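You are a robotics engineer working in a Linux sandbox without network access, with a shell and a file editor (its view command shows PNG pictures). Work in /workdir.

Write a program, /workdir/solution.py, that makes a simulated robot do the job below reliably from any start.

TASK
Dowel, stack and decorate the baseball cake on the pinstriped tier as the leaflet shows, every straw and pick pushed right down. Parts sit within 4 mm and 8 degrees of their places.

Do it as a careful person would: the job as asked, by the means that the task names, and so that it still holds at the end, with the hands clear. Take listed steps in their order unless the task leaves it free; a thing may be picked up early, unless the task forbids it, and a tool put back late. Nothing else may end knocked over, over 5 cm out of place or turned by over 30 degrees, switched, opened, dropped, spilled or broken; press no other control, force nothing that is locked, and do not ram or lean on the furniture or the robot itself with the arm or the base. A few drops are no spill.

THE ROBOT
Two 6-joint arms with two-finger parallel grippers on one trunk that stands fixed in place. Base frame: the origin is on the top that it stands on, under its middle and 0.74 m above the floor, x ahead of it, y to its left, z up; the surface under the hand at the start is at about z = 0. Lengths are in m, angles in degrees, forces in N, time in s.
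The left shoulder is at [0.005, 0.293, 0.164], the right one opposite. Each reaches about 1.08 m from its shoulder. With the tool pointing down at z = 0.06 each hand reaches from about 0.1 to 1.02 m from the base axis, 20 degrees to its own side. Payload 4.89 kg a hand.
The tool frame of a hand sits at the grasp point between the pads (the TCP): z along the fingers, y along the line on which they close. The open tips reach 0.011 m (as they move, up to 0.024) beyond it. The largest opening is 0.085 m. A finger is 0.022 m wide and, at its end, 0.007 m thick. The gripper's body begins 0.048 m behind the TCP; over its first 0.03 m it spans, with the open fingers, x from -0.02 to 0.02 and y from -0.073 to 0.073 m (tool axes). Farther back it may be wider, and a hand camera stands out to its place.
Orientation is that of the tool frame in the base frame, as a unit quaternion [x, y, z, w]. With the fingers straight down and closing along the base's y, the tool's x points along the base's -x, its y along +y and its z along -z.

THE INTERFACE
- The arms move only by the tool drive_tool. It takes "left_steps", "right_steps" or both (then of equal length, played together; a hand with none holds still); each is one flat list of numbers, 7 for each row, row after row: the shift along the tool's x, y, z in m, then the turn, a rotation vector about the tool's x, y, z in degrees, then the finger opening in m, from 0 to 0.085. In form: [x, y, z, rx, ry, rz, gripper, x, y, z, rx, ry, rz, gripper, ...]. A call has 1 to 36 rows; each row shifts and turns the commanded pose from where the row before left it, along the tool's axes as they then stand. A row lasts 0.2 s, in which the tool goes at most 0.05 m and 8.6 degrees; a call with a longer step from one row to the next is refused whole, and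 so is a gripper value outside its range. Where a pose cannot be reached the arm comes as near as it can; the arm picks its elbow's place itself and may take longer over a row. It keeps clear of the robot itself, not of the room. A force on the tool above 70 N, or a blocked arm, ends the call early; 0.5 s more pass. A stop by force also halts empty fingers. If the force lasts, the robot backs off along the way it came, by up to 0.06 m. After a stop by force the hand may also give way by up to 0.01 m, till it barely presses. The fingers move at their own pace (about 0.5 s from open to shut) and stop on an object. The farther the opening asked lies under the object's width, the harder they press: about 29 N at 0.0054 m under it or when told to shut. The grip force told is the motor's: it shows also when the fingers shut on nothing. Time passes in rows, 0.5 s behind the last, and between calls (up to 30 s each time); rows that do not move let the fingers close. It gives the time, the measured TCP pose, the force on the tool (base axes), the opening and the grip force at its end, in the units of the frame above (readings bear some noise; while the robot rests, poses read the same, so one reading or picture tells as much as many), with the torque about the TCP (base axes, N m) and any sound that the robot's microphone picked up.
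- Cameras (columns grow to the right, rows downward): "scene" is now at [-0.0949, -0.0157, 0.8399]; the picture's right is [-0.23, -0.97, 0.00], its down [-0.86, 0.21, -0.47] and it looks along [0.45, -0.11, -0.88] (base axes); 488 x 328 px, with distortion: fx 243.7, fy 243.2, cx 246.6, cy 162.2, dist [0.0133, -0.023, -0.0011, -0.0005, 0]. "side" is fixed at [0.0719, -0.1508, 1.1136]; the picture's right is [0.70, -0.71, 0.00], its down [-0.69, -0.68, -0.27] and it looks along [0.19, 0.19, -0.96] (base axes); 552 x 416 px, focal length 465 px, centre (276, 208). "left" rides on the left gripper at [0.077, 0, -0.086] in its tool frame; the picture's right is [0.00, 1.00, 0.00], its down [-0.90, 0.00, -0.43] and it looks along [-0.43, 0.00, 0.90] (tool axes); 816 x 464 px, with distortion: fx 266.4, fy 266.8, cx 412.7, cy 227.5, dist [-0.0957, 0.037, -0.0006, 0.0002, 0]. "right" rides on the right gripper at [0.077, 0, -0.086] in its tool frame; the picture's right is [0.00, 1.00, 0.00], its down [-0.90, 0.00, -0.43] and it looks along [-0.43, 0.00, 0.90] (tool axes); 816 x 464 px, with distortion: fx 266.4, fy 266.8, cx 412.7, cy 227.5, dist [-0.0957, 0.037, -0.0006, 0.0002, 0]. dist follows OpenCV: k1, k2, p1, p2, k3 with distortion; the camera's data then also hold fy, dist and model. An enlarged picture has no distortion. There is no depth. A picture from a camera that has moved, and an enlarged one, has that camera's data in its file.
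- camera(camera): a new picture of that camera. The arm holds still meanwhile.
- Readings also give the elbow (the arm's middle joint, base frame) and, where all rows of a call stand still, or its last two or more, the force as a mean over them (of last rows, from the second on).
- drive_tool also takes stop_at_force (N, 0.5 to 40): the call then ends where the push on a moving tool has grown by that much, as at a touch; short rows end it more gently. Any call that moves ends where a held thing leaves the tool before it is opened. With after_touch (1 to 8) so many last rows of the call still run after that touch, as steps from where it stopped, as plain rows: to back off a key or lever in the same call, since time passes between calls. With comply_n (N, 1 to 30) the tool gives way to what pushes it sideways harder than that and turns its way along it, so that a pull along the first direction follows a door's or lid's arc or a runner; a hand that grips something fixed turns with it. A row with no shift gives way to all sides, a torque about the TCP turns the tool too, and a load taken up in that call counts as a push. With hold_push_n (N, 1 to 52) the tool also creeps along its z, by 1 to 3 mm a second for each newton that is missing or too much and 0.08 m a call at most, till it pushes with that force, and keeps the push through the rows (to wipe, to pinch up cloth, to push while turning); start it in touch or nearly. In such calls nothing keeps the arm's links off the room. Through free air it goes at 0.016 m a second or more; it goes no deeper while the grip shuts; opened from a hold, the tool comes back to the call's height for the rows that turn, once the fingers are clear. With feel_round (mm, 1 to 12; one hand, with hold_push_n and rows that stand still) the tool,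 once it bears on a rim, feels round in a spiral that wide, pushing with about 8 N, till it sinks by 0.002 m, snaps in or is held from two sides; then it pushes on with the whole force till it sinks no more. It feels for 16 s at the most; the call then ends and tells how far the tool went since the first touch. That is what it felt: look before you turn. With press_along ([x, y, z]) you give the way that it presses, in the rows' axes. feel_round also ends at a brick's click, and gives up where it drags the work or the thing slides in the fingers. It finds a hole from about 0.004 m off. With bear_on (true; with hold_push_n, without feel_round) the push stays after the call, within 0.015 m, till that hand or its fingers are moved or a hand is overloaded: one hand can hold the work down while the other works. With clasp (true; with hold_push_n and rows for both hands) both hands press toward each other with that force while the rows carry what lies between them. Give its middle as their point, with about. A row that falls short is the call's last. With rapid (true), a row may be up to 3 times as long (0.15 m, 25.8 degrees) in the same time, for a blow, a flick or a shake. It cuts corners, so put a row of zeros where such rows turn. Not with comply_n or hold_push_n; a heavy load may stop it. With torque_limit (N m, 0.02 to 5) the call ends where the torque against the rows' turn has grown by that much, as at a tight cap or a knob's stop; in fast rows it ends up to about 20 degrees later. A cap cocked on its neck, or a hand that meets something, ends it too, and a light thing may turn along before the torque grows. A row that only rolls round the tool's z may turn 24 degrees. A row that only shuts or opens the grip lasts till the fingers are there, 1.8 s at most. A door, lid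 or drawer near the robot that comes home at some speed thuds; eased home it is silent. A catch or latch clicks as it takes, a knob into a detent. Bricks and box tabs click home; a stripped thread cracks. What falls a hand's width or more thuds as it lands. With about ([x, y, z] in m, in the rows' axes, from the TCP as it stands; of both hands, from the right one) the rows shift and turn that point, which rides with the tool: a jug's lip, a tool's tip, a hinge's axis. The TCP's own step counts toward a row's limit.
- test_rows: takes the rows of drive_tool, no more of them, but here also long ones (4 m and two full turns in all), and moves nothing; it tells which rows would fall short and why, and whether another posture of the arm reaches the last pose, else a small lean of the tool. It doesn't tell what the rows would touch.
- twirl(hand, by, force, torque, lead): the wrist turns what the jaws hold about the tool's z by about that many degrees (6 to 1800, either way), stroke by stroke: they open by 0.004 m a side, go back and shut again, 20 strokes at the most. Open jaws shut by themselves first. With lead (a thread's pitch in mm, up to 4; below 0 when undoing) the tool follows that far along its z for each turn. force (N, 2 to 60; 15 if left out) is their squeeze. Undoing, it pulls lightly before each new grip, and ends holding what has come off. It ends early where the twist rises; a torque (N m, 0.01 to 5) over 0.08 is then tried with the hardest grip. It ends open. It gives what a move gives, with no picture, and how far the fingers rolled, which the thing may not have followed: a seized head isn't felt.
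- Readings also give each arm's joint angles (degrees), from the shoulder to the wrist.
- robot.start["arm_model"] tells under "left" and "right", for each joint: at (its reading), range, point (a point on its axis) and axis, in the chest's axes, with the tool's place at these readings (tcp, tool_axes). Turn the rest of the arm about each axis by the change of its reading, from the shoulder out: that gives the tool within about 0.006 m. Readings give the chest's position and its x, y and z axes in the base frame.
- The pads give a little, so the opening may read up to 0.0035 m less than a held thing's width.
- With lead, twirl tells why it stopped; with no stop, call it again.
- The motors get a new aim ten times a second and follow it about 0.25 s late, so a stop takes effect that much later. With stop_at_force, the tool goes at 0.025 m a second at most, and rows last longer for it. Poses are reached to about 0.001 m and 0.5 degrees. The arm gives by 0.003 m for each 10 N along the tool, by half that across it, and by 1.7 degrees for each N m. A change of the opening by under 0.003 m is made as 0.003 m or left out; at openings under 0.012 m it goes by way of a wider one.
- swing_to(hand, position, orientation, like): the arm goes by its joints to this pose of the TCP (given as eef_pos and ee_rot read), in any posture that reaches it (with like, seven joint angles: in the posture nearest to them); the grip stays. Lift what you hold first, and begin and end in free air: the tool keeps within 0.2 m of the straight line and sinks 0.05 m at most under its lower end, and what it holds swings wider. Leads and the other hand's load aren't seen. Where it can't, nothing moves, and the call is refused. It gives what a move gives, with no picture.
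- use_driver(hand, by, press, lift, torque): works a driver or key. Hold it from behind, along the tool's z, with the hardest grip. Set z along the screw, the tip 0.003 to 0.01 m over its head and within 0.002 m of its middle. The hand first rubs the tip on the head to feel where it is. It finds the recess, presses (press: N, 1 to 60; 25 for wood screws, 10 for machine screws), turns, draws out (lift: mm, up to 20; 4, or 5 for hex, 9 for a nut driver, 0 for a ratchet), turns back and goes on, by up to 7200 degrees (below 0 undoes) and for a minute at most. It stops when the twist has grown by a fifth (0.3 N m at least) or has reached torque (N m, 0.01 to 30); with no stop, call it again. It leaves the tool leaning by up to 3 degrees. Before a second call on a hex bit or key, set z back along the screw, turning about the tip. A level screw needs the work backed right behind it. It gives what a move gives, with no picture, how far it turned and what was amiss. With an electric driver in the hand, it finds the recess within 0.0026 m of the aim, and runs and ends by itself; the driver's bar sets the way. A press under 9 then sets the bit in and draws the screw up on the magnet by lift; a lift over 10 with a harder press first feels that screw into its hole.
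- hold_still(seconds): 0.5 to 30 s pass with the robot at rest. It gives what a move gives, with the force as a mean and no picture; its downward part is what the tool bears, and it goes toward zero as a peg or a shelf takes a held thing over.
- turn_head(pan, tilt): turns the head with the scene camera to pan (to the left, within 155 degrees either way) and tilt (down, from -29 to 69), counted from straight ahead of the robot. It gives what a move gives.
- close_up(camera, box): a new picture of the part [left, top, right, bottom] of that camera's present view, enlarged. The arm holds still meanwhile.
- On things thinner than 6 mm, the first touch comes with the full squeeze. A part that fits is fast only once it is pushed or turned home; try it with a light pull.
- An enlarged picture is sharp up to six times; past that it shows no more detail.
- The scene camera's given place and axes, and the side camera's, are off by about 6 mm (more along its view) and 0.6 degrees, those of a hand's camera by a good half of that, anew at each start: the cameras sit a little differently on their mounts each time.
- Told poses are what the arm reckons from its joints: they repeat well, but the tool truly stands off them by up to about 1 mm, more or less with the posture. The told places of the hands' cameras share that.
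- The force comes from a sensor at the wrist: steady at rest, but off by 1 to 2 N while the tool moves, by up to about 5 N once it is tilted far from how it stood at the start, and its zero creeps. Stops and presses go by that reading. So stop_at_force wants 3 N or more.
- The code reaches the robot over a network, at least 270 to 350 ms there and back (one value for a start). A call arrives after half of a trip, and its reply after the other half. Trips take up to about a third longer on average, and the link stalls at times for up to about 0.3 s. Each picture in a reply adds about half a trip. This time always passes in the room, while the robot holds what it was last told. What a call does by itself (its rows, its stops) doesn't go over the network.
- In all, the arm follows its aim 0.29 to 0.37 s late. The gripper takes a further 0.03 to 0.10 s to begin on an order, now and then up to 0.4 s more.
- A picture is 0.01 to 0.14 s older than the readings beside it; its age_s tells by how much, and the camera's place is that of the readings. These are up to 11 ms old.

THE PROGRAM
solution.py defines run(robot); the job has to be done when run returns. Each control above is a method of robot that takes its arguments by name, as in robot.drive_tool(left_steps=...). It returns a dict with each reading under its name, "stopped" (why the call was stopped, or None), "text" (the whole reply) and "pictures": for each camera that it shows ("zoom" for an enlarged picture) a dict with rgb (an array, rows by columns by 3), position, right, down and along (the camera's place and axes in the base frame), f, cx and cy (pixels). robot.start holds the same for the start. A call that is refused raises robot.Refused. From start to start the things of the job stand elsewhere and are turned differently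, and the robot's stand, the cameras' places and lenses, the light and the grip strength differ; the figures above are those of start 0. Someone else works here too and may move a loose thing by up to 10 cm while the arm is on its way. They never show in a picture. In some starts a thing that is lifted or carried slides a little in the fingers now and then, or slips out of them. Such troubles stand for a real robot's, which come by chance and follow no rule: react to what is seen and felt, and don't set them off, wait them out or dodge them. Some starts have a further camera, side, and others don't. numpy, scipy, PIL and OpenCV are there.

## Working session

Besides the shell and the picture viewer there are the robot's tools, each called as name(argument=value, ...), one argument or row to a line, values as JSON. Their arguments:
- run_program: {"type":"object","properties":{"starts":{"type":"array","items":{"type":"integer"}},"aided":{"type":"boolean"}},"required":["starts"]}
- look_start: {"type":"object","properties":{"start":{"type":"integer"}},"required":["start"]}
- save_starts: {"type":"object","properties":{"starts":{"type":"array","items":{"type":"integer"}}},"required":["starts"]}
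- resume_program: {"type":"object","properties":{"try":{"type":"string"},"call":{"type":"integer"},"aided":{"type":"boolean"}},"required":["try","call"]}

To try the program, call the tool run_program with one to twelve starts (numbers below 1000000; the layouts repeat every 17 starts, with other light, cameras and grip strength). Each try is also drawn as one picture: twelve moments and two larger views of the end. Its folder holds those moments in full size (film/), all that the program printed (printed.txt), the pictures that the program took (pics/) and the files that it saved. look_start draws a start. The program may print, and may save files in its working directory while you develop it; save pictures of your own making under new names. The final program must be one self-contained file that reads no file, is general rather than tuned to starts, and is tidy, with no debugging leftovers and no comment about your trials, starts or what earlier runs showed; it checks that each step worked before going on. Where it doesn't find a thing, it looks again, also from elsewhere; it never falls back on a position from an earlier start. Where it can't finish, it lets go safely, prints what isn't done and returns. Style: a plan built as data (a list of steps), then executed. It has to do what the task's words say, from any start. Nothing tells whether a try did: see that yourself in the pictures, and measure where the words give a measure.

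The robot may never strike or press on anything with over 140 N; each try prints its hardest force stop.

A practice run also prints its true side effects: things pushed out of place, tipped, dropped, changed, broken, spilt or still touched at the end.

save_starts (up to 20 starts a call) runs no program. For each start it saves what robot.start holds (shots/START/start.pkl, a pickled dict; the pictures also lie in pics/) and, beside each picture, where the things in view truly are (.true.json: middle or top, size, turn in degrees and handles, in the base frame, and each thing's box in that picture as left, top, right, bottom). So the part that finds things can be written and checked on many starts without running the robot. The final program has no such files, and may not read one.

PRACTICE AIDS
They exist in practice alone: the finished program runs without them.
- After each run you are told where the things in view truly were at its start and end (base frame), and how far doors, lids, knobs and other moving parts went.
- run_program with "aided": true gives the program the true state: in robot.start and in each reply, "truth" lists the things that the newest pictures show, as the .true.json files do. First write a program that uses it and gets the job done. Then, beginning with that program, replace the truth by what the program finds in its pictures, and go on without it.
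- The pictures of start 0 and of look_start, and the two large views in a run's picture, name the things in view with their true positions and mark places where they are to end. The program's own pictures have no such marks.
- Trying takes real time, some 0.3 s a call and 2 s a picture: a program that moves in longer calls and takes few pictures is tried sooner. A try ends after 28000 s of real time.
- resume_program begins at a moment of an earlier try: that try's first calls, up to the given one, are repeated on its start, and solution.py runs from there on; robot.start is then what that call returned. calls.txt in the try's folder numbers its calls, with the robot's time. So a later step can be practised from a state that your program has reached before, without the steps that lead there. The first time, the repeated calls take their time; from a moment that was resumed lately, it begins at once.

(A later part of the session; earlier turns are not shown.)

```bash
cd /workdir; cat src/p1_arm.py src/p2_kit.py
```

```text
import itertools
from contextlib import suppress
from dataclasses import astuple, dataclass, field, replace
from functools import cached_property

import cv2
import numpy as np
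from scipy.ndimage import maximum_filter1d
from scipy.optimize import least_squares, linear_sum_assignment
from scipy.signal import find_peaks
from scipy.spatial.transform import Rotation

UP = np.array([0.0, 0.0, 1.0])


class Trouble(Exception):
    """A step did not work out."""


class OutOfReach(Trouble):
    """No arm has a free posture for it."""


# ---------------------------------------------------------------- geometry

def wrap(degrees, period=360.0):
    return (degrees + period / 2) % period - period / 2


def heading(vector):
    return float(np.degrees(np.arctan2(vector[1], vector[0])))


def toward(degrees):
    return np.array([np.cos(np.radians(degrees)), np.sin(np.radians(degrees)), 0.0])


def unit(vector):
    return vector / np.linalg.norm(vector, axis=-1, keepdims=True)


def at_height(point, z):
    return np.array([point[0], point[1], z])


def apart(a, b):
    """Distance as seen from above."""
    return float(np.hypot(a[0] - b[0], a[1] - b[1]))


def turn(axis, degrees):
    return Rotation.from_euler(axis, degrees, degrees=True).as_matrix()


def fingers_down(yaw, tilt=0.0):
    """Tool axes with the camera on the side `yaw`; `tilt` raises the camera over the fingers."""
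    return turn('z', yaw) @ np.diag([1.0, -1.0, -1.0]) @ turn('y', tilt)


# ---------------------------------------------------------------- the arms

CAMERA = np.array([0.077, 0.0, -0.086])
HOUSING, UPPER_ARM, FOREARM, GRIPPER, LOAD = range(5)
LEAST_GAP = np.array([-0.001, 0.002, 0.002, 0.002, 0.002])


def finger_reach(opening):
    """How far the finger tips stand beyond the TCP."""
    return 0.024 - 0.013 * (opening / 0.085) ** 3


def gripper_balls(opening):
    """Balls (x, y, z, radius) that cover the gripper, in the tool frame."""
    tip, half = finger_reach(opening), opening / 2
    balls = [(0, 0, -0.065, 0.02), (-0.042, 0, -0.122, 0.02), (0.055, 0, -0.12, 0.022)]
    for side in (1, -1):
        balls += [(0, side * (half + 0.004), tip - 0.009, 0.011),
                  (0, side * (half + 0.005), tip - 0.026, 0.012),
                  (0, side * (half + 0.014), tip - 0.045, 0.018),
                  (0, side * (half / 2 + 0.035), -0.048, 0.019),
                  (0, side * 0.055, -0.073, 0.02), (0, side * 0.027, -0.068, 0.021),
                  (0.02, side * 0.02, -0.103, 0.02), (-0.02, side * 0.02, -0.103, 0.02),
                  (-0.046, side * 0.008, -0.096, 0.016), (0.083, side * 0.009, -0.103, 0.022)]
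    return np.array(balls)


class Arm:
    """Kinematics of one six-joint arm; the left one is the mirror image of the right."""

    SHOULDER = np.array([0.06, -0.42, 0.164])
    UPPER, FORE, SIDE, WRIST, TOOL = 0.425, 0.392, 0.134, 0.1, 0.242
    LOW = np.array([-165.0, -90.0, 10.0, -60.0, 15.0, -173.0])
    HIGH = np.array([165.0, 105.0, 159.0, 265.0, 165.0, 173.0])

    def __init__(self, name):
        self.name = name
        self.mirror = np.array([1.0, 1.0 if name == 'right' else -1.0, 1.0])
        self.berth = 0.0        # added to the size of the shoulder, which sweeps low over the bench

    @staticmethod
    def _plane(q1):
        zero = np.zeros_like(q1)
        return (np.stack([np.cos(q1), np.sin(q1), zero], -1),
                np.stack([-np.sin(q1), np.cos(q1), zero], -1))

    @staticmethod
    def _lean(out, angle):
        return np.sin(angle)[:, None] * out + np.cos(angle)[:, None] * UP

    def solve(self, positions, axes):
        """Joint angles for tool poses; NaN where a pose is out of reach."""
        positions = np.atleast_2d(positions) * self.mirror
        axes = np.broadcast_to(axes, (len(positions), 3, 3))
        x, z = axes[:, :, 0] * self.mirror, axes[:, :, 2] * self.mirror
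        wrist = positions - self.TOOL * z - self.SHOULDER
        radius = np.hypot(wrist[:, 0], wrist[:, 1])
        with np.errstate(invalid='ignore', divide='ignore'):
            q1 = np.arctan2(wrist[:, 1], wrist[:, 0]) - np.arcsin(self.SIDE / radius)
            out, side = self._plane(q1)
            q5 = np.arccos((z * side).sum(1))
            pitch = np.arctan2(-(z * out).sum(1), -z[:, 2])
            offset = self._lean(out, pitch + np.pi / 2)
            joint = wrist - self.WRIST * offset
            u, v = (joint * out).sum(1), joint[:, 2]
            q3 = np.arccos((u * u + v * v - self.UPPER ** 2 - self.FORE ** 2)
                           / (2 * self.UPPER * self.FORE))
            q2 = np.arctan2(u, v) - np.arctan2(self.FORE * np.sin(q3),
                                               self.UPPER + self.FORE * np.cos(q3))
            q6 = np.arctan2((x * np.cross(offset, z)).sum(1), -(x * offset).sum(1))
            q = np.degrees(np.stack([q1, q2, q3, q2 + q3 - pitch, q5, q6], 1))
            q[~(((q >= self.LOW) & (q <= self.HIGH)).all(1) & (radius > 0.185))] = np.nan
        return q

    def _chain(self, joints):
        """The links as (from, to, radius, group), and the tool pose, for the right arm."""
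        q1, q2, q3, q4, q5, q6 = np.radians(np.atleast_2d(joints)).T
        out, side = self._plane(q1)
        elbow = self.SHOULDER + self.UPPER * self._lean(out, q2)
        joint = elbow + self.FORE * self._lean(out, q2 + q3)
        offset = self._lean(out, q2 + q3 - q4 + np.pi / 2)
        wrist = joint + self.SIDE * side + self.WRIST * offset
        z = (np.sin(q5)[:, None] * self._lean(out, q2 + q3 - q4 + np.pi)
             + np.cos(q5)[:, None] * side)
        x = np.sin(q6)[:, None] * np.cross(offset, z) - np.cos(q6)[:, None] * offset
        root, top = self.SHOULDER + 0.138 * side, elbow + 0.138 * side
        links = [(self.SHOULDER + 0.05 * side, root, 0.06, 2, HOUSING),
                 (root, root, 0.083 + self.berth, 1, HOUSING),
                 (0.85 * root + 0.15 * top, top, 0.08, 7, UPPER_ARM),
                 (elbow + 0.007 * side, joint + 0.007 * side, 0.06, 9, FOREARM),
                 (joint - 0.01 * side, joint + self.SIDE * side, 0.052, 4, FOREARM),
                 (wrist - 0.11 * offset, wrist + 0.005 * offset, 0.05, 4, FOREARM),
                 (wrist - 0.02 * z, wrist + 0.122 * z, 0.044, 5, GRIPPER)]
        return links, wrist + self.TOOL * z, x, z

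    def poses(self, joints):
        _, tcp, x, z = self._chain(joints)
        x, z = x * self.mirror, z * self.mirror
        return tcp * self.mirror, np.stack([x, np.cross(z, x), z], -1)

    def body(self, joints, opening, load=None):
        """Balls that cover the arm and its load: centres for each posture, radii, groups."""
        links = self._chain(joints)[0]
        tcp, axes = self.poses(joints)
        centres, radii, groups = [], [], []
        for start, end, radius, count, group in links:
            share = np.linspace(0, 1, count)[:, None]
            centres.append((start[:, None] * (1 - share) + end[:, None] * share) * self.mirror)
            radii += [radius] * count
            groups += [group] * count
        for balls, group in ((gripper_balls(opening), GRIPPER), (load, LOAD)):
            if balls is not None:
                centres.append(tcp[:, None] + balls[:, :3] @ axes.transpose(0, 2, 1))
                radii += list(balls[:, 3])
                groups += [group] * len(balls)
        return np.concatenate(centres, 1), np.array(radii), np.array(groups)

    def distance(self, point):
        return apart(point, self.SHOULDER * self.mirror)

    def column(self):
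        """The fixed column under the shoulder, as a post."""
        x, y, z = self.SHOULDER * self.mirror
        return post((x, y), 0.066, z + 0.07)


# ---------------------------------------------------------------- the room

def post(centre, radius, top, foot=0.0, rounding=0.0):
    """An upright cylinder with rounded edges."""
    return (centre[0], centre[1], radius, foot, top, rounding)


def gap_to_posts(points, posts):
    if not len(posts):
        return np.full(points.shape[:-1], np.inf)
    x, y, radius, foot, top, rounding = np.array(posts, np.float32).T
    points = points.astype(np.float32)[..., None]
    across = np.hypot(points[..., 0, :] - x, points[..., 1, :] - y) - radius + rounding
    along = np.maximum(points[..., 2, :] - top, foot - points[..., 2, :]) + rounding
    gap = (np.hypot(np.maximum(across, 0), np.maximum(along, 0))
           + np.minimum(np.maximum(across, along), 0) - rounding)
    return gap.min(-1)


def gap_between(centres, radii, others, other_radii):
    """For each ball of each posture, the gap to the nearest of the other balls."""
    squares = ((centres ** 2).sum(-1)[..., None] + (others ** 2).sum(-1)[..., None, :]
               - 2 * centres @ np.swapaxes(others, -1, -2))
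    return (np.sqrt(np.maximum(squares, 0)) - other_radii).min(-1) - radii


MAST = [post((0.0, 0.0), 0.055, 0.1), post((-0.03, 0.0), 0.028, 0.25), post((-0.055, 0.0), 0.032, 0.5),
        post((-0.09, 0.0), 0.035, 0.75), post((-0.1, 0.0), 0.12, 1.0, foot=0.72)]


@dataclass
class Room:
    """The fixed surroundings, as limits beyond which the bench is not known to be free."""
    right_wall: float = -9.0
    leaflet_foot: float = 0.55
    leaflet_end: float = -9.0
    neighbour: float = 9.0

    def gap(self, points):
        x, y, z = np.moveaxis(points, -1, 0)
        leaflet = np.maximum.reduce([0.89 * (self.leaflet_foot + 0.5 * z - x), z - 0.27,
                                     self.leaflet_end - y])
        tray = np.maximum.reduce([self.neighbour - y, 0.7 * (self.neighbour - y + z - 0.025),
                                  z - 0.085, 0.2 - x])
        kit = np.maximum.reduce([self.neighbour + 0.15 - y, z - 0.2, 0.22 - x])
        back_wall = min(self.leaflet_foot, 0.55) + 0.21
        return np.minimum.reduce([z, y - self.right_wall, back_wall - x, leaflet, tray, kit])


def densely(path):
    """Postures close together along a path."""
    return np.concatenate([np.linspace(a, b, int(abs(b - a)[:5].max() / 1.5 + abs(b - a)[5] / 8) + 2)
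                           for a, b in zip(path, path[1:])])


@dataclass
class Space:
    """Everything that one arm has to keep clear of."""
    arm: Arm
    room: Room
    posts: list
    other: tuple = None

    def gaps(self, joints, opening, load=None):
        """The smallest gap of each group of links in each posture; some count for less."""
        joints = np.atleast_2d(joints)
        gaps = np.full((len(joints), LOAD + 1), -1.0)
        valid = np.flatnonzero(np.isfinite(joints).all(1))
        for chunk in np.array_split(valid, len(valid) // 300 + 1):
            if len(chunk):
                gaps[chunk] = self._gaps(*self.arm.body(joints[chunk], opening, load))
        return gaps

    def _gaps(self, centres, radii, groups):
        gap = np.minimum(self.room.gap(centres), gap_to_posts(centres, self.posts + MAST)) - radii
        gap[:, groups == HOUSING] *= 2
        if self.other is not None:
            gap = np.minimum(gap, 0.6 * gap_between(centres, radii, *self.other) + 0.004)
        hand, trunk = groups >= GRIPPER, groups <= UPPER_ARM
        own = np.minimum(
            gap_between(centres[:, hand], radii[hand], centres[:, trunk], radii[trunk]),
            gap_to_posts(centres[:, hand], [self.arm.column()]) - radii[hand])
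        gap[:, hand] = np.minimum(gap[:, hand], 0.7 * own + 0.004)
        return np.stack([gap[:, groups == g].min(1, initial=1.0) for g in range(LOAD + 1)], 1)

    def shoulder_gap(self, start, goals):
        """The smallest gap that the shoulder passes when the first joint turns to each goal."""
        turns = np.arange(-180, 181)
        centres, radii, groups = self.arm.body([(start + t, 0, 90, 90, 90, 0) for t in turns], 0.0)
        housing = groups == HOUSING
        gap = 2 * (gap_to_posts(centres[:, housing], self.posts) - radii[housing]).min(1)
        passed = np.r_[np.minimum.accumulate(gap[180::-1])[:0:-1], np.minimum.accumulate(gap[180:])]
        passed = np.where(passed > gap[180] - 0.002, gap, passed)
        return np.interp(np.nan_to_num(goals) - start, turns, passed)

    def route(self, start, goal, opening, load=None):
        """A short list of postures with free straight joint moves between, and its spare room."""
        ends = self.gaps([start, goal], opening, load).min(0)
        wanted = np.minimum(ends - 0.002, [0.015, 0.015, 0.02, 0.025, 0.02])
        legs = {}

        def leg(a, b):
            key = (a.tobytes(), b.tobytes())
            if key not in legs:
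                legs[key] = self.gaps(densely([a, b]), opening, load).min(0)
            return legs[key]

        best, best_slack = None, -np.inf
        for path in self._paths(start, goal):
            gaps = np.min([leg(a, b) for a, b in zip(path, path[1:])], axis=0)
            slack = (gaps - wanted)[1:].min() + 0.2 * min(gaps[HOUSING] - wanted[HOUSING], 0)
            if slack > best_slack and (gaps >= np.minimum(wanted, LEAST_GAP)).all():
                best, best_slack = path, slack
                if slack >= 0:
                    break
        return best, best_slack

    def _paths(self, start, goal):
        """Ways to try, the shortest first: direct, raised at either end, turning separately."""
        paths = []
        for a, b in itertools.product([start] + self._above(start), [goal] + self._above(goal)):
            for middle in ([], [np.r_[b[0], a[1:]]], [np.r_[a[0], b[1:]]], [np.r_[a[:5], b[5]]],
                           [np.r_[b[:5], a[5]]]):
                path = [start, a, *middle, b, goal]
                paths.append([q for i, q in enumerate(path) if i == 0 or q is not path[i - 1]])
        return sorted(paths, key=lambda p: sum(abs(b - a).max() + 5 for a, b in zip(p, p[1:])))

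    def _above(self, joints):
        """Postures with the tool higher up than in this one, also drawn in or pushed out."""
        (tcp,), (axes,) = self.arm.poses(joints)
        out = unit(at_height(tcp - self.arm.SHOULDER * self.arm.mirror, 0))
        places = [tcp + rise * UP + shift * out for rise, shift in
                  ((0.06, 0), (0.14, 0), (0.25, 0), (0.1, -0.08), (0.2, -0.2), (0.15, 0.12))]
        return [q for q in self.arm.solve(places, axes) if np.isfinite(q).all()]


# ---------------------------------------------------------------- the kit

BASE_TOP, GRASS_TOP, BALL_TOP, RACK_TOP = 0.107, 0.062, 0.078, 0.04
TOPS = {'base': BASE_TOP, 'grass': GRASS_TOP, 'ball': BALL_TOP, 'rack': RACK_TOP}
BALL_RADIUS, BALL_MIDDLE, GRASS_RADIUS = 0.046, 0.032, 0.058
PLATE_RADIUS, LYING_MIDDLE = 0.045, 0.0455      # the ball's board; its middle's height when it has toppled
RACK_SIZE = (0.189, 0.094)
ROD_HOLE, WIDE_HOLE, NARROW_HOLE, CHAMFER = 0.0068, 0.0063, 0.0033, 0.001


def ring(radius, angles):
    return [radius * toward(angle) for angle in angles]


# Holes in a tier's own frame, whose x points to the front of the cake.
STRAW_HOLES = ring(0.0431, (135, -135, 45, -45))
CANDLE_HOLES = ring(0.086, (0, 32, -32, 64, -64))
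PENNANT_HOLES = ring(0.086, (-128, 128))
GRASS_HOLES = ring(0.031, (180, 60, -60))
SLOTS = [np.array([along, across, 0.0]) for across in (0.023, -0.023)
         for along in (-0.069, -0.023, 0.023, 0.069)]


@dataclass
class Stick:
    """A kind of upright part; heights count from its lower end."""
    length: float
    width: float        # between the pads
    pinches: tuple      # how far under its width the fingers are told to close, in turn, till they hold it
    stem: float         # radius of the lower end
    racked: float       # height of the lower end in the rack
    sink: float         # how deep it goes into its hole
    grip: float         # height of the TCP on it
    coloured: list      # points that show its colour
    flat: int = 0       # 0: round; else the angle after which it looks the same again
    lean: float = 0.0   # how far its own weight tips its top over, in the play of a hole


def upright(low, high):
    return [(0, 0, z) for z in np.linspace(low, high, 6)]


# The first touch on a thing can come with the full squeeze, so on soft ones it has to be a light one.
FIRM, GENTLE = (0.005,), (0, 0.0004, 0.0004, 0.0008, 0.0008, 0.0012, 0.0012, 0.0016, 0.0022, 0.003)
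FLAG_CLOTH = [(x, 0, 0.122 + z * (0.055 - x)) for x in (0.01, 0.02, 0.03, 0.04) for z in (0.0, 0.15)]
PENNANT = Stick(0.135, 0.006, GENTLE, 0.003, 0.004, 0.022, 0.133, FLAG_CLOTH, 360, lean=0.005)
STICKS = {
    'long straw': Stick(0.0945, 0.012, FIRM, 0.006, 0.02, 0.095, 0.0985, upright(0.05, 0.092)),
    'short straw': Stick(0.058, 0.012, FIRM, 0.006, 0.02, 0.058, 0.062, upright(0.036, 0.056)),
    'rod': Stick(0.187, 0.012, FIRM, 0.006, 0.005, 0.095, 0.18, upright(0.11, 0.183)),
    'candle': Stick(0.086, 0.013, FIRM, 0.003, 0.02, 0.022, 0.082, upright(0.05, 0.08)),
    'red pennant': PENNANT,
    'yellow pennant': PENNANT,
    'star': Stick(0.082, 0.008, GENTLE, 0.003, 0.02, 0.022, 0.076,
                  [(x, 0, 0.062) for x in (-0.012, -0.006, 0, 0.006, 0.012)], 180),
}
RACKS = (['long straw'] * 4 + ['short straw'] * 3 + ['rod'],
         ['candle'] * 5 + ['red pennant', 'yellow pennant', 'star'])

# Rounded upright cylinders (x, y, radius, foot, top, rounding) that cover each thing.
FLAG = [(0.012, 0, 0.008, 0.11, 0.137, 0), (0.028, 0, 0.008, 0.118, 0.137, 0),
        (0.046, 0, 0.009, 0.125, 0.137, 0)]
SHAPES = {
    'base': [(0, 0, 0.101, 0, BASE_TOP, 0), (0, 0, 0.123, 0, 0.01, 0)],
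    'grass': [(0, 0, GRASS_RADIUS, 0, GRASS_TOP, 0), (0, 0, 0.067, 0, 0.008, 0)],
    'ball': [(0, 0, 0.047, -0.015, 0.079, 0.047)],
    'rack': [(slot[0], slot[1], 0.032, 0, RACK_TOP, 0) for slot in SLOTS],
    **{kind: [(0, 0, stick.width / 2, 0, stick.length, 0)] for kind, stick in STICKS.items()},
}
SHAPES['red pennant'] += FLAG
SHAPES['yellow pennant'] += FLAG
SHAPES['star'] += [(side * 0.013, 0, 0.008, 0.043, 0.072, 0) for side in (1, -1)]


@dataclass(eq=False)
class Thing:
    kind: str
    foot: np.ndarray
    yaw: float = 0.0
    on: 'Thing' = None          # the rack or tier that carries it
    toppled: np.ndarray = None  # where a lying ball's top points

    @property
    def placed(self):
        return self.on is not None and self.on.kind != 'rack'

    def point(self, local, z=0.0):
        return self.foot + turn('z', self.yaw) @ np.asarray(local, float) + z * UP

    @property
    def top(self):
        return self.point((0, 0, TOPS[self.kind] if self.kind in TOPS else STICKS[self.kind].length))

    def posts(self):
        return [post(self.point((x, y, 0)), radius, self.foot[2] + top, self.foot[2] + foot, rounding)
                for x, y, radius, foot, top, rounding in SHAPES[self.kind]]

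    def as_load(self, position, axes):
        """Balls that cover the thing, in the frame of a tool that holds it at this pose."""
        balls = []
        for x, y, radius, foot, top, _ in self.posts():
            half = min(radius, (top - foot) / 2)
            for z in np.linspace(foot + half, top - half, int((top - foot) / max(radius, 0.012)) + 1):
                balls.append((*(axes.T @ (np.array([x, y, z]) - position)), radius))
        return np.array(balls)
```

```bash
cd /workdir; cat src/p3_motion.py
```

```text
# ---------------------------------------------------------------- moving

def eased(effort):
    """Where the rows end along a path, given the rows that it needs up to each of its points."""
    count = int(np.ceil(effort[-1])) + 2
    rise = np.arange(1, count + 1)
    speed = np.minimum(np.minimum(rise, rise[::-1]), 3)
    return np.interp(np.cumsum(speed) / speed.sum() * effort[-1], effort,
                     np.linspace(0, 1, len(effort)))


def rotation_between(a, b):
    """The turn from axes a to axes b, as a rotation vector in a's axes (degrees)."""
    return Rotation.from_matrix(np.swapaxes(a, -1, -2) @ b).as_rotvec(degrees=True)


class Hand:
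    """One arm with its gripper and camera."""

    def __init__(self, rig, name):
        self.rig, self.name, self.arm = rig, name, Arm(name)
        self.opening = float(np.clip(self.width, 0, 0.085))
        self.held = self.load = self.hold = None
        self.mount = np.zeros(6)
        self.grey = None

    def _read(self, key):
        return np.array(self.rig.state[f'{self.name}_{key}'], float)

    position = property(lambda self: self._read('eef_pos'))
    axes = property(lambda self: Rotation.from_quat(self._read('ee_rot')).as_matrix())
    joints = property(lambda self: np.delete(self._read('joint angles'), 2))
    force = property(lambda self: self._read('wrist_force'))
    width = property(lambda self: float(self._read('grip_width')))
    squeeze = property(lambda self: float(self._read('grasp_force')))
    gripping = property(lambda self: self.squeeze > 1.3 and self.width > 0.0025)
    partner = property(lambda self: next(h for h in self.rig.hands if h is not self))
    held_foot = property(lambda self: self.position + self.axes @ self.hold)

    def take(self, thing):
        """Notes that the thing now rides with this hand."""
        self.held, self.load = thing, thing.as_load(self.position, self.axes)
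        self.note_foot(thing.foot)

    def note_foot(self, foot):
        self.hold = self.axes.T @ (foot - self.position)

    def release(self, opening):
        self.held = self.load = None
        self.grip(opening)

    def obstacle(self, joints=None):
        """The arm as balls, for the other arm to avoid."""
        centres, radii, _ = self.arm.body(self.joints if joints is None else joints,
                                          self.opening, self.load)
        return centres.reshape(-1, 3), np.tile(radii, len(centres))

    def space(self, ignore=(), partner=True):
        posts = [p for thing in self.rig.things if thing not in (*ignore, self.held) for p in thing.posts()]
        return Space(self.arm, self.rig.room, posts + [self.partner.arm.column()],
                     self.partner.obstacle() if partner else None)

    def between(self, position, axes, shares):
        """Rows (position, axes, opening) at these shares of the straight way to a pose."""
        origin, first = self.position, self.axes
        twist = rotation_between(first, axes)
        return [(origin + share * (position - origin),
                 first @ Rotation.from_rotvec(share * twist, degrees=True).as_matrix(), self.opening)
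                for share in shares]

    def along(self, path, pace=1.0):
        """Rows that follow a list of postures."""
        rows = []
        for a, b in zip(path, path[1:]):
            dense = np.linspace(a, b, 120)
            positions, axes = self.arm.poses(dense)
            steps = np.maximum.reduce([
                np.linalg.norm(np.diff(positions, axis=0), axis=1) / 0.045,
                np.linalg.norm(rotation_between(axes[:-1], axes[1:]), axis=1) / 8,
                np.full(119, abs(b - a).max() / 119 / 9 + 1e-9)])
            shares = eased(np.r_[0, np.cumsum(steps)] / pace)
            rows += [(*pose, self.opening) for pose in zip(*self.arm.poses(a + np.outer(shares, b - a)))]
        return rows

    def follow(self, rows, settle=2, **options):
        """Drives through the rows; gives why it stopped early, or None."""
        return self.rig.drive({self: rows + rows[-1:] * settle}, **options)

    def line(self, position, axes=None, step=0.03, **options):
        axes = self.axes if axes is None else axes
        effort = max(np.linalg.norm(position - self.position) / step,
                     np.linalg.norm(rotation_between(self.axes, axes)) / 6, 1e-6)
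        return self.follow(self.between(position, axes, eased(np.array([0, effort]))), **options)

    def check(self, stopped):
        """Raises if the held thing is gone, or if more than its sliding has stopped the move."""
        if self.held and not self.gripping:
            raise Trouble(f'the {self.held.kind} has slipped out')
        if stopped and 'left the tool' not in stopped:
            raise Trouble(stopped)

    def go(self, position, axes=None, step=0.03, **options):
        """Goes along a straight line through free air."""
        for _ in range(4):
            stopped = self.line(position, axes, step, **options)
            self.check(stopped)
            if not stopped:
                return

    def rise(self, height, step=0.03):
        self.go(self.position + height * UP, step=step)

    def feel(self, position, axes=None, step=0.001, force=3):
        """Goes toward a place till it is there or touches something; tells whether it touched."""
        for _ in range(4):
            stopped = self.line(position, axes, step, stop_at_force=force)
            if not stopped or 'left the tool' not in stopped:
                break
            self.check(stopped)
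        return bool(stopped)

    def way_to(self, joints, ignore=(), partner=True):
        return self.space(ignore, partner).route(self.joints, joints, self.opening, self.load)

    def travel(self, joints, ignore=(), pace=1.0, shoo=True):
        """Goes to a posture by a free way; with `shoo` the other arm makes way if it has to."""
        for _ in range(4):
            path, slack = self.way_to(joints, ignore)
            if shoo and slack < -0.003:
                alone, better = self.way_to(joints, ignore, partner=False)
                if better > slack + 0.002:
                    self.partner.make_way(densely(alone)[::-3])
                    path, slack = self.way_to(joints, ignore)
            if path is None:
                raise OutOfReach(f'no free way for the {self.name} arm')
            self.check(self.follow(self.along(path, pace)))
            if np.linalg.norm(self.arm.poses(joints)[0][0] - self.position) < 0.004:
                return
        raise Trouble(f'the {self.name} arm falls short of its goal')

    def grip(self, opening):
        self.opening = float(opening)
        return self.follow([(self.position, self.axes, self.opening)], settle=1)

    def rest_postures(self):
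        grid = itertools.product(range(-60, 101, 16), (-50, -35, -20, -5, 10), (30, 55, 80, 105, 125))
        joints = np.array([(q1, q2, q3, q2 + q3, 90, np.clip(self.joints[5], -90, 90))
                           for q1, q2, q3 in grid], float)
        positions = self.arm.poses(joints)[0]
        reach = np.linalg.norm((positions * self.arm.mirror - Arm.SHOULDER)[:, :2], axis=1)
        ahead = Arm.UPPER * np.sin(np.radians(joints[:, 1])) + Arm.FORE * np.sin(np.radians(joints[:, 3]))
        return joints[(positions[:, 2] > 0.38) & (reach > 0.2) & (ahead > 0.04)]

    def make_way(self, postures):
        """Moves clear of these postures of the other arm, if it is in their way."""
        self.keep_clear(*self.partner.obstacle(postures))

    def keep_clear(self, *needed):
        """Goes to a rest posture away from these balls (centres, radii), if the arm is near them."""
        def room_left(joints):
            centres, radii, _ = self.arm.body(joints, self.opening)
            return np.array([gap_between(c, radii, *needed).min() for c in centres])

        now = room_left(self.joints)[0]
        if now > 0.06:
            return
        space, rests = self.space(), self.rest_postures()
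        floor = np.minimum(space.gaps(self.joints, self.opening)[0], 0.015) - 0.001
        rests = rests[(space.gaps(rests, self.opening) >= floor).all(1)]
        rests = rests[space.shoulder_gap(self.joints[0], rests[:, 0]) >= min(floor[HOUSING], 0.005)]
        room = room_left(rests)
        merit = np.minimum(room, 0.06) * 10 + np.minimum(room, 0.15) - abs(rests - self.joints).max(1) * 5e-4
        for index in [i for i in np.argsort(-merit) if room[i] > now + 0.005][:8]:
            path, _ = self.way_to(rests[index])
            if path is not None:
                self.check(self.follow(self.along(path)))
                return


class Rig:
    """The robot, its newest readings, and what it knows of the bench."""

    def __init__(self, robot):
        self.robot, self.state = robot, dict(robot.start)
        self.room, self.things = Room(), []
        self.wide_views, self.mistaken, self.barred_ways = [], [], []
        self.tightness = 0
        self.lenses = robot.start['pictures']
        self.left, self.right = self.hands = Hand(self, 'left'), Hand(self, 'right')

    def call(self, control, **arguments):
        try:
            reply = getattr(self.robot, control)(**arguments)
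        except self.robot.Refused as refusal:
            raise Trouble(f'{control} refused: {refusal}') from refusal
        self.state.update(reply)
        return reply

    def drive(self, moves, **options):
        """Plays rows of poses for one hand or both; gives why it stopped early, or None."""
        count, steps = max(map(len, moves.values())), {}
        for hand, rows in moves.items():
            position, axes, steps[hand] = hand.position, hand.axes, []
            for goal, goal_axes, opening in rows + rows[-1:] * (count - len(rows)):
                steps[hand].append([*(axes.T @ (goal - position)),
                                    *rotation_between(axes, goal_axes), opening])
                position, axes = goal, goal_axes
        for first in range(0, count, 36):
            chunk = {f'{hand.name}_steps': np.round(rows[first:first + 36], 6).ravel().tolist()
                     for hand, rows in steps.items()}
            stopped = self.call('drive_tool', **chunk, **options)['stopped']
            if stopped:
                return stopped
        return None

    def give_berth(self, berth):
        for hand in self.hands:
            hand.arm.berth = berth

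    def all(self, kind, placed=None):
        return [t for t in self.things if t.kind == kind and placed in (None, t.placed)]

    def riders(self, thing):
        """Everything that the thing carries."""
        return [r for t in self.things if t.on is thing for r in (t, *self.riders(t))]

    def shift(self, thing, seen):
        """Notes that the thing, with all that it carries, stands as seen."""
        old, twist = thing.foot, seen.yaw - thing.yaw
        for moved in (thing, *self.riders(thing)):
            moved.foot = seen.foot + turn('z', twist) @ (moved.foot - old)
            moved.yaw += twist

    def note_fall(self, tier, place, seat):
        """Notes where to look for a tier that fell at this place: on its seat if over the rod, else on the bench."""
        threaded = apart(place, seat.foot) < 0.012
        tier.foot, tier.on = (seat.top, seat) if threaded else (at_height(place, 0.0), None)

    def the(self, kind):
        found = self.all(kind)
        if not found:
            raise Trouble(f'the {kind} has not been found')
        return found[0]


# ---------------------------------------------------------------- choosing how to stand

ROUND_YAWS = np.arange(0.0, 360.0, 10.0)
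TILTS = (0, -8, 8, -16, 16, -24, 24, -32, 32)


@dataclass
class Visit:
    """An upright stroke of the tool, with what the camera has to see from its top."""
    spot: np.ndarray            # TCP at the lower end
    rise: float
    opening: float
    sights: list                # points that must be in view from the top
    ignore: list = field(default_factory=list)
    onto: Thing = None          # the finger tips may come right down to this thing
    aside: float = 0.0          # the TCP stands this far from the spot toward the camera's side
    back: float = 0.0           # and this far back along the fingers
    unseen: list = ()           # further things that do not count as hiding the sights

    def tcp(self, axes):
        return self.spot + self.aside * unit(axes[..., 0] * [1, 1, 0]) - self.back * axes[..., 2]

    def postures(self, arm, axes):
        """Joint angles by orientation and level."""
        levels = self.tcp(axes)[:, None] + np.outer(np.linspace(0, self.rise, 3), UP)
        return arm.solve(levels.reshape(-1, 3), np.repeat(axes, 3, axis=0)).reshape(len(axes), 3, 6)

    def costs(self, hand, axes, partner=True):
        """For each orientation: 0 with room to spare, rising as it gets tight; inf if blocked."""
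        joints = self.postures(hand.arm, axes)
        space = hand.space(self.ignore, partner)
        shoulder = space.shoulder_gap(hand.joints[0], joints[:, 0, 0])
        if self.onto:
            space = hand.space([*self.ignore, self.onto], partner)
            space.posts += [(x, y, r, foot, top - 0.016, 0) for x, y, r, foot, top, _ in self.onto.posts()]
        gap = space.gaps(joints.reshape(-1, 6), self.opening).reshape(len(axes), 3, -1).min(1)
        gap[:, HOUSING] = np.minimum(gap[:, HOUSING], shoulder)
        cost = ((np.maximum(0.015 - gap, 0) / 0.005) ** 2).sum(1)
        cost += np.maximum(30 - joints[:, :, 2].min(1), 0) / 10
        cost += np.maximum(abs(joints[:, :, 5]).max(1) - 155, 0) / 10
        cost[(gap < LEAST_GAP + 0.0005).any(1)] = np.inf
        space = hand.space([*self.ignore, *self.unseen], partner)
        for index in np.flatnonzero(np.isfinite(cost)):
            camera = self.tcp(axes[index]) + self.rise * UP + axes[index] @ CAMERA
            if not in_sight(space, joints[index, -1], camera, self.sights):
                cost[index] += 8
        return np.where(np.isfinite(cost), cost, np.inf)


def in_sight(space, joints, camera, targets):
    """Whether neither a thing nor an arm stands between the camera and the targets."""
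    if not len(targets):
        return True
    rays = np.concatenate([np.linspace(camera, target, 24)[2:-2] for target in targets])
    centres, radii, groups = space.arm.body(joints, 0.0)
    arms = [(centres[0, groups <= UPPER_ARM], radii[groups <= UPPER_ARM])]
    arms += [space.other] if space.other is not None else []
    return (gap_to_posts(rays, space.posts).min() > 0.004
            and all(gap_between(rays, 0.0, *balls).min() > 0.005 for balls in arms))


@dataclass
class Job:
    """Taking a thing and setting it down, with the ways to hold the tool that suit it."""
    pick: Visit
    place: Visit
    yaws: tuple = tuple(ROUND_YAWS)     # of the tool when it takes the thing
    turns: list = None                  # from there to setting it down; None for any
    tilts: tuple = TILTS
    tilt_axis: str = 'y'
    yaw_costs: tuple = 0.0

    def axes(self, yaws, tilt):
        return np.array([fingers_down(yaw) for yaw in yaws]) @ turn(self.tilt_axis, tilt)


@dataclass
class Stance:
    """How one hand does a job."""
    job: Job
    hand: Hand
    cost: float
    pick_axes: np.ndarray
    place_axes: np.ndarray

    picking = property(lambda self: self.job.pick.postures(self.hand.arm, self.pick_axes[None])[0])
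    placing = property(lambda self: self.job.place.postures(self.hand.arm, self.place_axes[None])[0])


def best_stance(hand, job, partner):
    """The hand's cheapest stance for the job, or None."""
    best = None
    for tilt in job.tilts:
        if best and best.cost <= abs(tilt) / 12:
            break
        pick_axes = job.axes(job.yaws, tilt)
        pick_cost = job.pick.costs(hand, pick_axes, partner) + job.yaw_costs
        if not np.isfinite(pick_cost).any():
            continue
        place_axes = job.axes(ROUND_YAWS if job.turns is None else np.add.outer(job.turns, job.yaws).ravel(), tilt)
        cost = pick_cost[:, None] + job.place.costs(hand, place_axes, partner) + abs(tilt) / 12
        if job.turns is not None:
            cost[np.tile(np.eye(len(job.yaws)) == 0, len(job.turns))] = np.inf
        rolls = [np.nan_to_num(visit.postures(hand.arm, axes)[:, 0, 5])
                 for visit, axes in ((job.pick, pick_axes), (job.place, place_axes))]
        cost += (abs(rolls[0] - hand.joints[5])[:, None] + abs(rolls[0][:, None] - rolls[1])) / 400
        i, j = np.unravel_index(np.argmin(cost), cost.shape)
        if np.isfinite(cost[i, j]) and (best is None or cost[i, j] < best.cost):
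            best = Stance(job, hand, cost[i, j], pick_axes[i], place_axes[j])
    return best


def least_cost(rig, job):
    stances = filter(None, (best_stance(hand, job, partner=False) for hand in rig.hands))
    return min((stance.cost for stance in stances), default=np.inf)


def choose_stance(rig, job):
    """Chooses the hand and its stance, and has the other arm make way for it."""
    stances = filter(None, (best_stance(hand, job, partner=False) for hand in rig.hands))
    for stance in sorted(stances, key=lambda s: s.cost + 3 * s.hand.arm.distance(job.pick.spot)):
        hand, picking, placing = stance.hand, stance.picking, stance.placing
        hand.partner.make_way(np.concatenate([picking, placing, np.linspace(picking[-1], placing[-1], 8),
                                              np.linspace(hand.joints, picking[-1], 6)]))
        stance = best_stance(hand, job, partner=True)
        if stance and hand.way_to(stance.picking[-1], partner=False)[0] is not None:
            note('stance', hand.name, round(stance.cost, 1), round(np.degrees(np.arccos(min(1, -stance.pick_axes[2, 2])))))  # dev
            return stance
    raise OutOfReach('no arm can get there')
```

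```bash
cd /workdir; cat src/p4_view.py src/p6_survey.py
```

```text
# ---------------------------------------------------------------- cameras

CAMERA_AXES = np.array([[0.0, 1.0, 0.0], [-0.902, 0.0, -0.432], [-0.432, 0.0, 0.902]])
CLEAR_RAY = np.array([-np.sin(np.radians(10)), 0.0, np.cos(np.radians(10))])
TONES = np.array([[1 / 3, 1 / 3, 1 / 3], [1, 0, -1], [-0.5, 1, -0.5]], np.float32)
LIGHT, WARM, GREEN = range(3)
LOOK_TILTS = (10, 20, 0, 30, -10, 42, -22)


class View:
    """A hand camera's picture, with its geometry corrected by what is known of the mount."""

    def __init__(self, picture, hand):
        self.rgb = np.ascontiguousarray(picture['rgb'])
        self.focus = np.array([picture['f'], picture.get('fy', picture['f'])], float)
        self.middle = np.array([picture['cx'], picture['cy']], float)
        self.lens = np.array(picture.get('dist', np.zeros(5)), float)
        self.told = (np.array(picture['position'], float),
                     np.array([picture['right'], picture['down'], picture['along']], float))
        self.tcp, self.name = hand.position, hand.name  # dev
        self.tool, self.grey = hand.axes, hand.grey
        self.remount(hand.mount)

    @cached_property
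    def _logs(self):
        return np.log(cv2.GaussianBlur(self.rgb.astype(np.float32), (0, 0), 0.7) + 10) @ TONES.T

    def measure_grey(self):
        """The tones of the bench, from a wide picture's part that is clear of the fingers."""
        return np.median(self._logs[:len(self.rgb) * 5 // 9], axis=(0, 1))

    @cached_property
    def tones(self):
        """Brightness, warmth and greenness, as log ratios to the bench's grey."""
        return self._logs - self.grey

    def slopes(self, blur):
        """How the tones change to the right and downward, over one blur width."""
        smooth = cv2.GaussianBlur(self.tones * np.float32([1, 1, 1.5]), (0, 0), blur)
        return [slope * blur for slope in np.gradient(smooth, axis=(1, 0))]

    def remount(self, mount):
        """Applies a shift (m) and a turn (rad) of the camera, both in the tool's axes."""
        self.origin = self.told[0] + self.tool @ mount[:3]
        self.axes = self.told[1] @ Rotation.from_rotvec(self.tool @ mount[3:]).as_matrix().T

    def project(self, points):
        local = (np.asarray(points, float) - self.origin) @ self.axes.T
        flat = local[..., :2] / np.maximum(local[..., 2:], 1e-3)
        square = np.minimum((flat ** 2).sum(-1, keepdims=True), 4.0)
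        return self.middle + self.focus * flat * (1 + self.lens[0] * square + self.lens[1] * square ** 2)

    def rays(self, pixels):
        bent = flat = (np.asarray(pixels, float) - self.middle) / self.focus
        for _ in range(8):
            square = (flat ** 2).sum(-1, keepdims=True)
            flat = bent / (1 + self.lens[0] * square + self.lens[1] * square ** 2)
        return flat @ self.axes[:2] + self.axes[2]

    def on_level(self, pixels, z):
        rays = self.rays(pixels)
        return self.origin + rays * (z - self.origin[2]) / rays[..., 2:]

    def pixel_size(self, point):
        return float((point - self.origin) @ self.axes[2] / self.focus[0])

    def holds(self, points, border=2):
        pixels = self.project(points)
        return ((pixels >= border) & (pixels < np.array(self.rgb.shape[1::-1]) - border)).all(-1)

    def clear_of_fingers(self, points):
        local = (points - self.origin) @ self.tool
        return local[..., 0] > -0.66 * local[..., 2]

    def sample(self, image, points):
        """The values of an image of this view where the points appear."""
        pixels = self.project(points).astype(np.float32)
        flat = pixels.reshape(-1, 2)
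        table = np.resize(flat, (len(flat) // 1000 + 1, 1000, 2))
        values = cv2.remap(image, table, None, cv2.INTER_LINEAR, borderMode=cv2.BORDER_REPLICATE)
        return values.reshape(-1, *image.shape[2:])[:len(flat)].reshape(*pixels.shape[:-1], *image.shape[2:])


def picture(hand):
    return View(hand.rig.call('camera', camera=hand.name)['pictures'][hand.name], hand)


def close_up(hand, points, margin):
    """An enlarged picture that holds the points and `margin` metres around them."""
    lens = hand.rig.lenses[hand.name]
    axes = CAMERA_AXES @ hand.axes.T
    wide = View(dict(lens, position=hand.position + hand.axes @ CAMERA,
                     right=axes[0], down=axes[1], along=axes[2]), hand)
    points = np.atleast_2d(points)
    pixels, pad = wide.project(points), margin / wide.pixel_size(points.mean(0))
    low, high = pixels.min(0) - pad, pixels.max(0) + pad
    size = np.array(wide.rgb.shape[1::-1], float)
    box = size * np.clip(((high - low) / size).max(), 1 / 6, 1)
    corner = np.clip((low + high - box) / 2, 0, size - box)
    return zoom(hand, [*corner, *(corner + box)])


def zoom(hand, box):
    reply = hand.rig.call('close_up', camera=hand.name, box=[int(round(v)) for v in box])
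    return View(reply['pictures']['zoom'], hand)


def viewpoint(hand, target, distance, yaws, tilts, ignore, partner):
    """The cheapest posture that has the target in the part of the picture clear of the fingers."""
    best = (np.inf, None)
    for rank, tilt in enumerate(tilts):
        if best[0] <= rank:
            break
        offset = -fingers_down(0, tilt) @ (CAMERA + distance * CLEAR_RAY)
        visit = Visit(target + offset[2] * UP, 0.0, hand.opening, [target], aside=offset[0], unseen=ignore)
        axes = np.array([fingers_down(yaw, tilt) for yaw in yaws])
        joints = visit.postures(hand.arm, axes)[:, 0]
        cost = visit.costs(hand, axes, partner) + rank + np.nan_to_num(abs(joints - hand.joints)).max(1) / 100
        if cost.min() < best[0]:
            best = (cost.min(), joints[cost.argmin()])
    return best


def go_and_look(hands, target, distance, yaws=ROUND_YAWS, tilts=LOOK_TILTS, ignore=()):
    """Takes one of the hands to where its camera sees the target, if need be from farther; gives that hand."""
    for distance in distance * np.array([1, 1.5, 2.2]):
        options = [(*viewpoint(hand, target, distance, yaws, tilts, ignore, False), hand) for hand in hands]
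        for cost, joints, hand in sorted(options, key=lambda o: o[0] + 6 * o[2].arm.distance(target)):
            if np.isfinite(cost):
                hand.partner.make_way(np.linspace(hand.joints, joints, 8))
                cost, joints = viewpoint(hand, target, distance, yaws, tilts, ignore, True)
            if np.isfinite(cost) and hand.way_to(joints, partner=False)[0] is not None:
                hand.travel(joints)
                return hand
    raise OutOfReach('no camera can get there')


# ---------------------------------------------------------------- the survey

LOOK = {'base': (0.27, 0.125), 'grass': (0.22, 0.075), 'ball': (0.2, 0.06), 'rack': (0.3, 0.16)}


def glance(rig):
    """Wide pictures of the bench, for which the hands only rise and tilt."""
    views = [View(rig.lenses[hand.name], hand) for hand in rig.hands]
    moves = {}
    for hand in rig.hands:
        wrist = at_height(hand.position - Arm.TOOL * hand.axes[:, 2], 0.62)
        axes = fingers_down(180, np.clip(100 * (wrist[0] - 0.34), -20, 32))
        joints = hand.arm.solve(wrist + Arm.TOOL * axes[:, 2], axes)[0]
        if np.isfinite(joints).all():
            rows = hand.along([hand.joints, joints])
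            moves[hand] = rows + rows[-1:] * 2
    if moves:
        rig.drive(moves)
    for hand in rig.hands:
        view = picture(hand)
        keepv(view, 'glance_' + hand.name)  # dev
        view.grey = hand.grey = view.measure_grey()
        views[rig.hands.index(hand)].grey = hand.grey
        views.append(view)
    return views


def candidates(rig, views, kind):
    """Likely places of a kind of thing in wide pictures, where nothing else is known to stand."""
    found = [match for view in views for match in
             hints(view, kind, np.array([0.38, view.origin[1], 0]), (0.3, 0.56), 3)]
    taken = [thing for thing in rig.things if thing.kind in TOPS]
    taken += [thing for thing in rig.mistaken if thing.kind == kind]
    kept = []
    for _, thing in sorted(found, key=lambda match: -match[0]):
        if all(apart(thing.foot, other.foot) > 0.08 + 0.06 * (other.kind == 'base') for other in taken + kept):
            kept.append(thing)
    return kept


def add_findings(rig, views):
    """Adds what the pictures show of the things that are not known yet."""
    for kind in ('base', 'grass'):
        if not rig.all(kind):
            rig.things += candidates(rig, views, kind)[:1]
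    wanted = [kinds for kinds in RACKS if not rig.all(kinds[0])]
    for rack in candidates(rig, views, 'rack') if wanted else []:
        for kinds in wanted:
            fit, sticks = max((read_rack([view], rack, kinds) for view in views), key=lambda read: read[0])
            if fit > 0.7 and not rig.all(kinds[0]):
                rig.things += [rack, *sticks]
    if not rig.all('ball'):
        rig.things += candidates(rig, views, 'ball')[:1]
    rig.wide_views += views
    bound_room(rig)
    find_wall(rig)


def bound_room(rig):
    """Counts the bench beyond the things of the job as taken."""
    room, points = rig.room, []
    for thing in rig.things:
        points += [(x + r, y + r) for x, y, r, *_ in thing.posts() if thing.kind != 'ball']
    if points:
        far, left = np.max(points, axis=0)
        room.leaflet_foot, room.neighbour = far + 0.002, left + 0.025
        room.leaflet_end = min(thing.foot[1] for thing in rig.things if thing.kind in TOPS) + 0.08


def missing(rig):
    return [kind for kind in (*TOPS, RACKS[0][0], RACKS[1][0]) if not rig.all(kind)]


def other_viewpoints(rig, around):
    """Wide pictures from one place after another, the nearest first."""
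    spots = [np.array([x, y, 0.05]) for x in (0.28, 0.48) for y in np.arange(-0.75, 0.4, 0.22)
             if rig.room.right_wall + 0.1 < y]
    for spot in sorted(spots, key=lambda spot: apart(spot, around)):
        try:
            hand = go_and_look(rig.hands, spot, 0.42, ignore=rig.things)
        except Trouble:
            continue
        yield picture(hand)


def find_wall(rig):
    start = min([rig.right.position[1] - 0.03] + [y - r for thing in rig.things for _, y, r, *_ in thing.posts()])
    gap = first_line(rig.wide_views, edge(np.array([0.2, start, 0]), np.array([0.45, start, 0]), 40),
                     np.array([0.0, -1.0, 0.0]), 0.45)
    rig.room.right_wall = start - (0.06 if gap is None else gap - 0.015)


def find_leaflet(rig):
    """Moves the limits of the free bench out to the leaflet's foot and its right end."""
    room, base = rig.room, rig.the('base')
    hand = go_and_look(rig.hands, np.array([room.leaflet_foot + 0.03, base.foot[1], 0.03]), 0.4,
                       yaws=np.arange(150.0, 211, 10), ignore=rig.things)
    view = picture(hand)
    keepv(view, 'leaflet')  # dev
    start = np.array([room.leaflet_foot - 0.01, base.foot[1], 0])
    gap = first_line([view], edge(start, start + [0, 0.25, 0], 40), np.array([1.0, 0.0, 0.0]), 0.2)
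    if gap is not None:
        room.leaflet_foot = start[0] + gap - 0.003
        start = np.array([start[0] + gap, base.foot[1] - 0.17, 0])
        gap = first_faint_line(view, start, start + [0.1, 0, 0.2], np.array([0.0, 1.0, 0.0]), 0.15)
        room.leaflet_end = start[1] + gap - 0.005


def calibrate(hand):
    """Finds how the hand's camera sits, from the base tier's holes as seen from three sides."""
    base, views = hand.rig.the('base'), []
    for yaw, distance, tilt in ((180, 0.33, 1), (60, 0.22, 19), (300, 0.22, 11)):
        with suppress(Trouble):
            go_and_look([hand], base.top, distance, yaw + np.arange(-40.0, 41, 10),
                        sorted(LOOK_TILTS, key=lambda other: abs(other - tilt)))
            views.append(close_up(hand, base.top, 0.115))
            keepv(views[-1], 'cal_' + hand.name)  # dev
    mount = fit_mount(views, base)
    if mount is None:
        examine([hand], base)
        raise Trouble(f'the {hand.name} camera could not be checked against the base tier')
    hand.mount = mount
    note('mount', hand.name, (mount[:3] * 1000).round(1), np.degrees(mount[3:]).round(2))  # dev


def measure(rig, view, thing, reach):
    """The thing as a picture places it within `reach` of where it was, or None."""
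    stacked = any(rider.kind in TOPS for rider in rig.riders(thing))
    score, seen = search(view, thing.kind, thing.foot, reach, stacked)[0]
    note('measure', thing.kind, round(score, 2), ((seen.foot - thing.foot)[:2] * 1000).round())  # dev
    if score < SURE[thing.kind]:
        return None
    seen.yaw = thing.yaw + wrap(seen.yaw - thing.yaw, YAW_SEARCH[thing.kind][0])
    if thing.kind == 'rack':
        return fit_rack(view, seen)
    seen = fit_tier(view, seen, filled=[turn('z', -thing.yaw) @ (rider.foot - thing.foot) for rider in rig.things
                                        if rider.on is thing and (stacked or 'straw' not in rider.kind)])
    if seen and thing.kind == 'ball':
        seen.yaw = fit_ball_yaw(view, seen)
    return seen


def relocate(rig, thing, hand):
    """Looks over the bench for a thing that is not where it was: from here, then from elsewhere."""
    views = itertools.chain([picture(hand)], other_viewpoints(rig, thing.foot))
    stacked = any(rider.kind in TOPS for rider in rig.riders(thing))
    others = [other for other in rig.things if other is not thing and other.on is None]
    for reach, view in zip((0.2, 0.2, 0.3, 0.3, 0.4, 0.4), views):
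        keepv(view, 'relocate')  # dev
        for _, seen in hints(view, thing.kind, at_height(thing.foot, 0), reach, 2, stacked):
            if all(apart(seen.foot, other.foot) > 0.08 for other in others):
                seen.yaw = thing.yaw + wrap(seen.yaw - thing.yaw, YAW_SEARCH[thing.kind][0])
                rig.shift(thing, seen)
                thing.on = None
                return
    raise Trouble(f'the {thing.kind} cannot be found again')


def reread_rack(rig, view, rack):
    """Corrects where the rack's sticks stand and face, for the kinds that a close picture shows clearly."""
    sticks = rig.riders(rack)
    read = read_rack([view], rack, [stick.kind for stick in sticks])[1]
    unclear = {seen.kind for seen in read if likeness([view], seen) < 0.6}
    note('unclear', unclear)  # dev
    for stick, seen in zip(sticks, read):
        if stick.kind not in unclear:
            stick.foot, stick.yaw = seen.foot, seen.yaw


def examine(hands, thing):
    """Takes a close look at a tier or a rack and notes where it stands."""
    rig, (distance, margin) = hands[0].rig, LOOK[thing.kind]
    for _ in range(3):
        hand = go_and_look(hands, thing.top, distance, ignore=[thing, *rig.riders(thing)])
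        view = close_up(hand, thing.top, margin)
        keepv(view, 'examine_' + thing.kind)  # dev
        seen = measure(rig, view, thing, 0.025)
        if seen:
            rig.shift(thing, seen)
            if thing.kind == 'rack':
                reread_rack(rig, view, thing)
            return
        relocate(rig, thing, hand)
    raise Trouble(f'the {thing.kind} cannot be made out')


def find_the_rest(rig):
    """Looks from one place after another till nothing is missing."""
    views = other_viewpoints(rig, at_height((0.4, rig.room.right_wall + 0.2), 0))
    while missing(rig):
        view = next(views, None)
        if view is None:
            rig.mistaken.clear()
            raise Trouble('not found: ' + ', '.join(missing(rig)))
        keepv(view, 'elsewhere')  # dev
        add_findings(rig, [view])
    note('found', *['%s %s %d' % (t.kind, t.foot[:2].round(3), t.yaw) for t in rig.things if t.kind in TOPS])  # dev


def find_things(rig):
    add_findings(rig, glance(rig))
    find_the_rest(rig)


def check_cameras(rig):
    for hand in rig.hands:
        calibrate(hand)


def measure_things(rig):
    """Takes a close look at each thing; what does not bear it is looked for elsewhere."""
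    find_the_rest(rig)
    for thing in sorted((t for t in rig.things if t.kind in TOPS), key=lambda t: -t.foot[1]):
        try:
            examine(rig.hands, thing)
        except OutOfReach:
            continue
        except Trouble:
            rig.mistaken.append(thing)
            rig.things = [other for other in rig.things if thing not in (other, other.on)]
            raise
    bound_room(rig)
    find_leaflet(rig)
    note('measured', *['%s %s %.1f' % (t.kind, t.foot[:2].round(4), t.yaw) for t in rig.things if t.kind in TOPS], rig.room)  # dev
```

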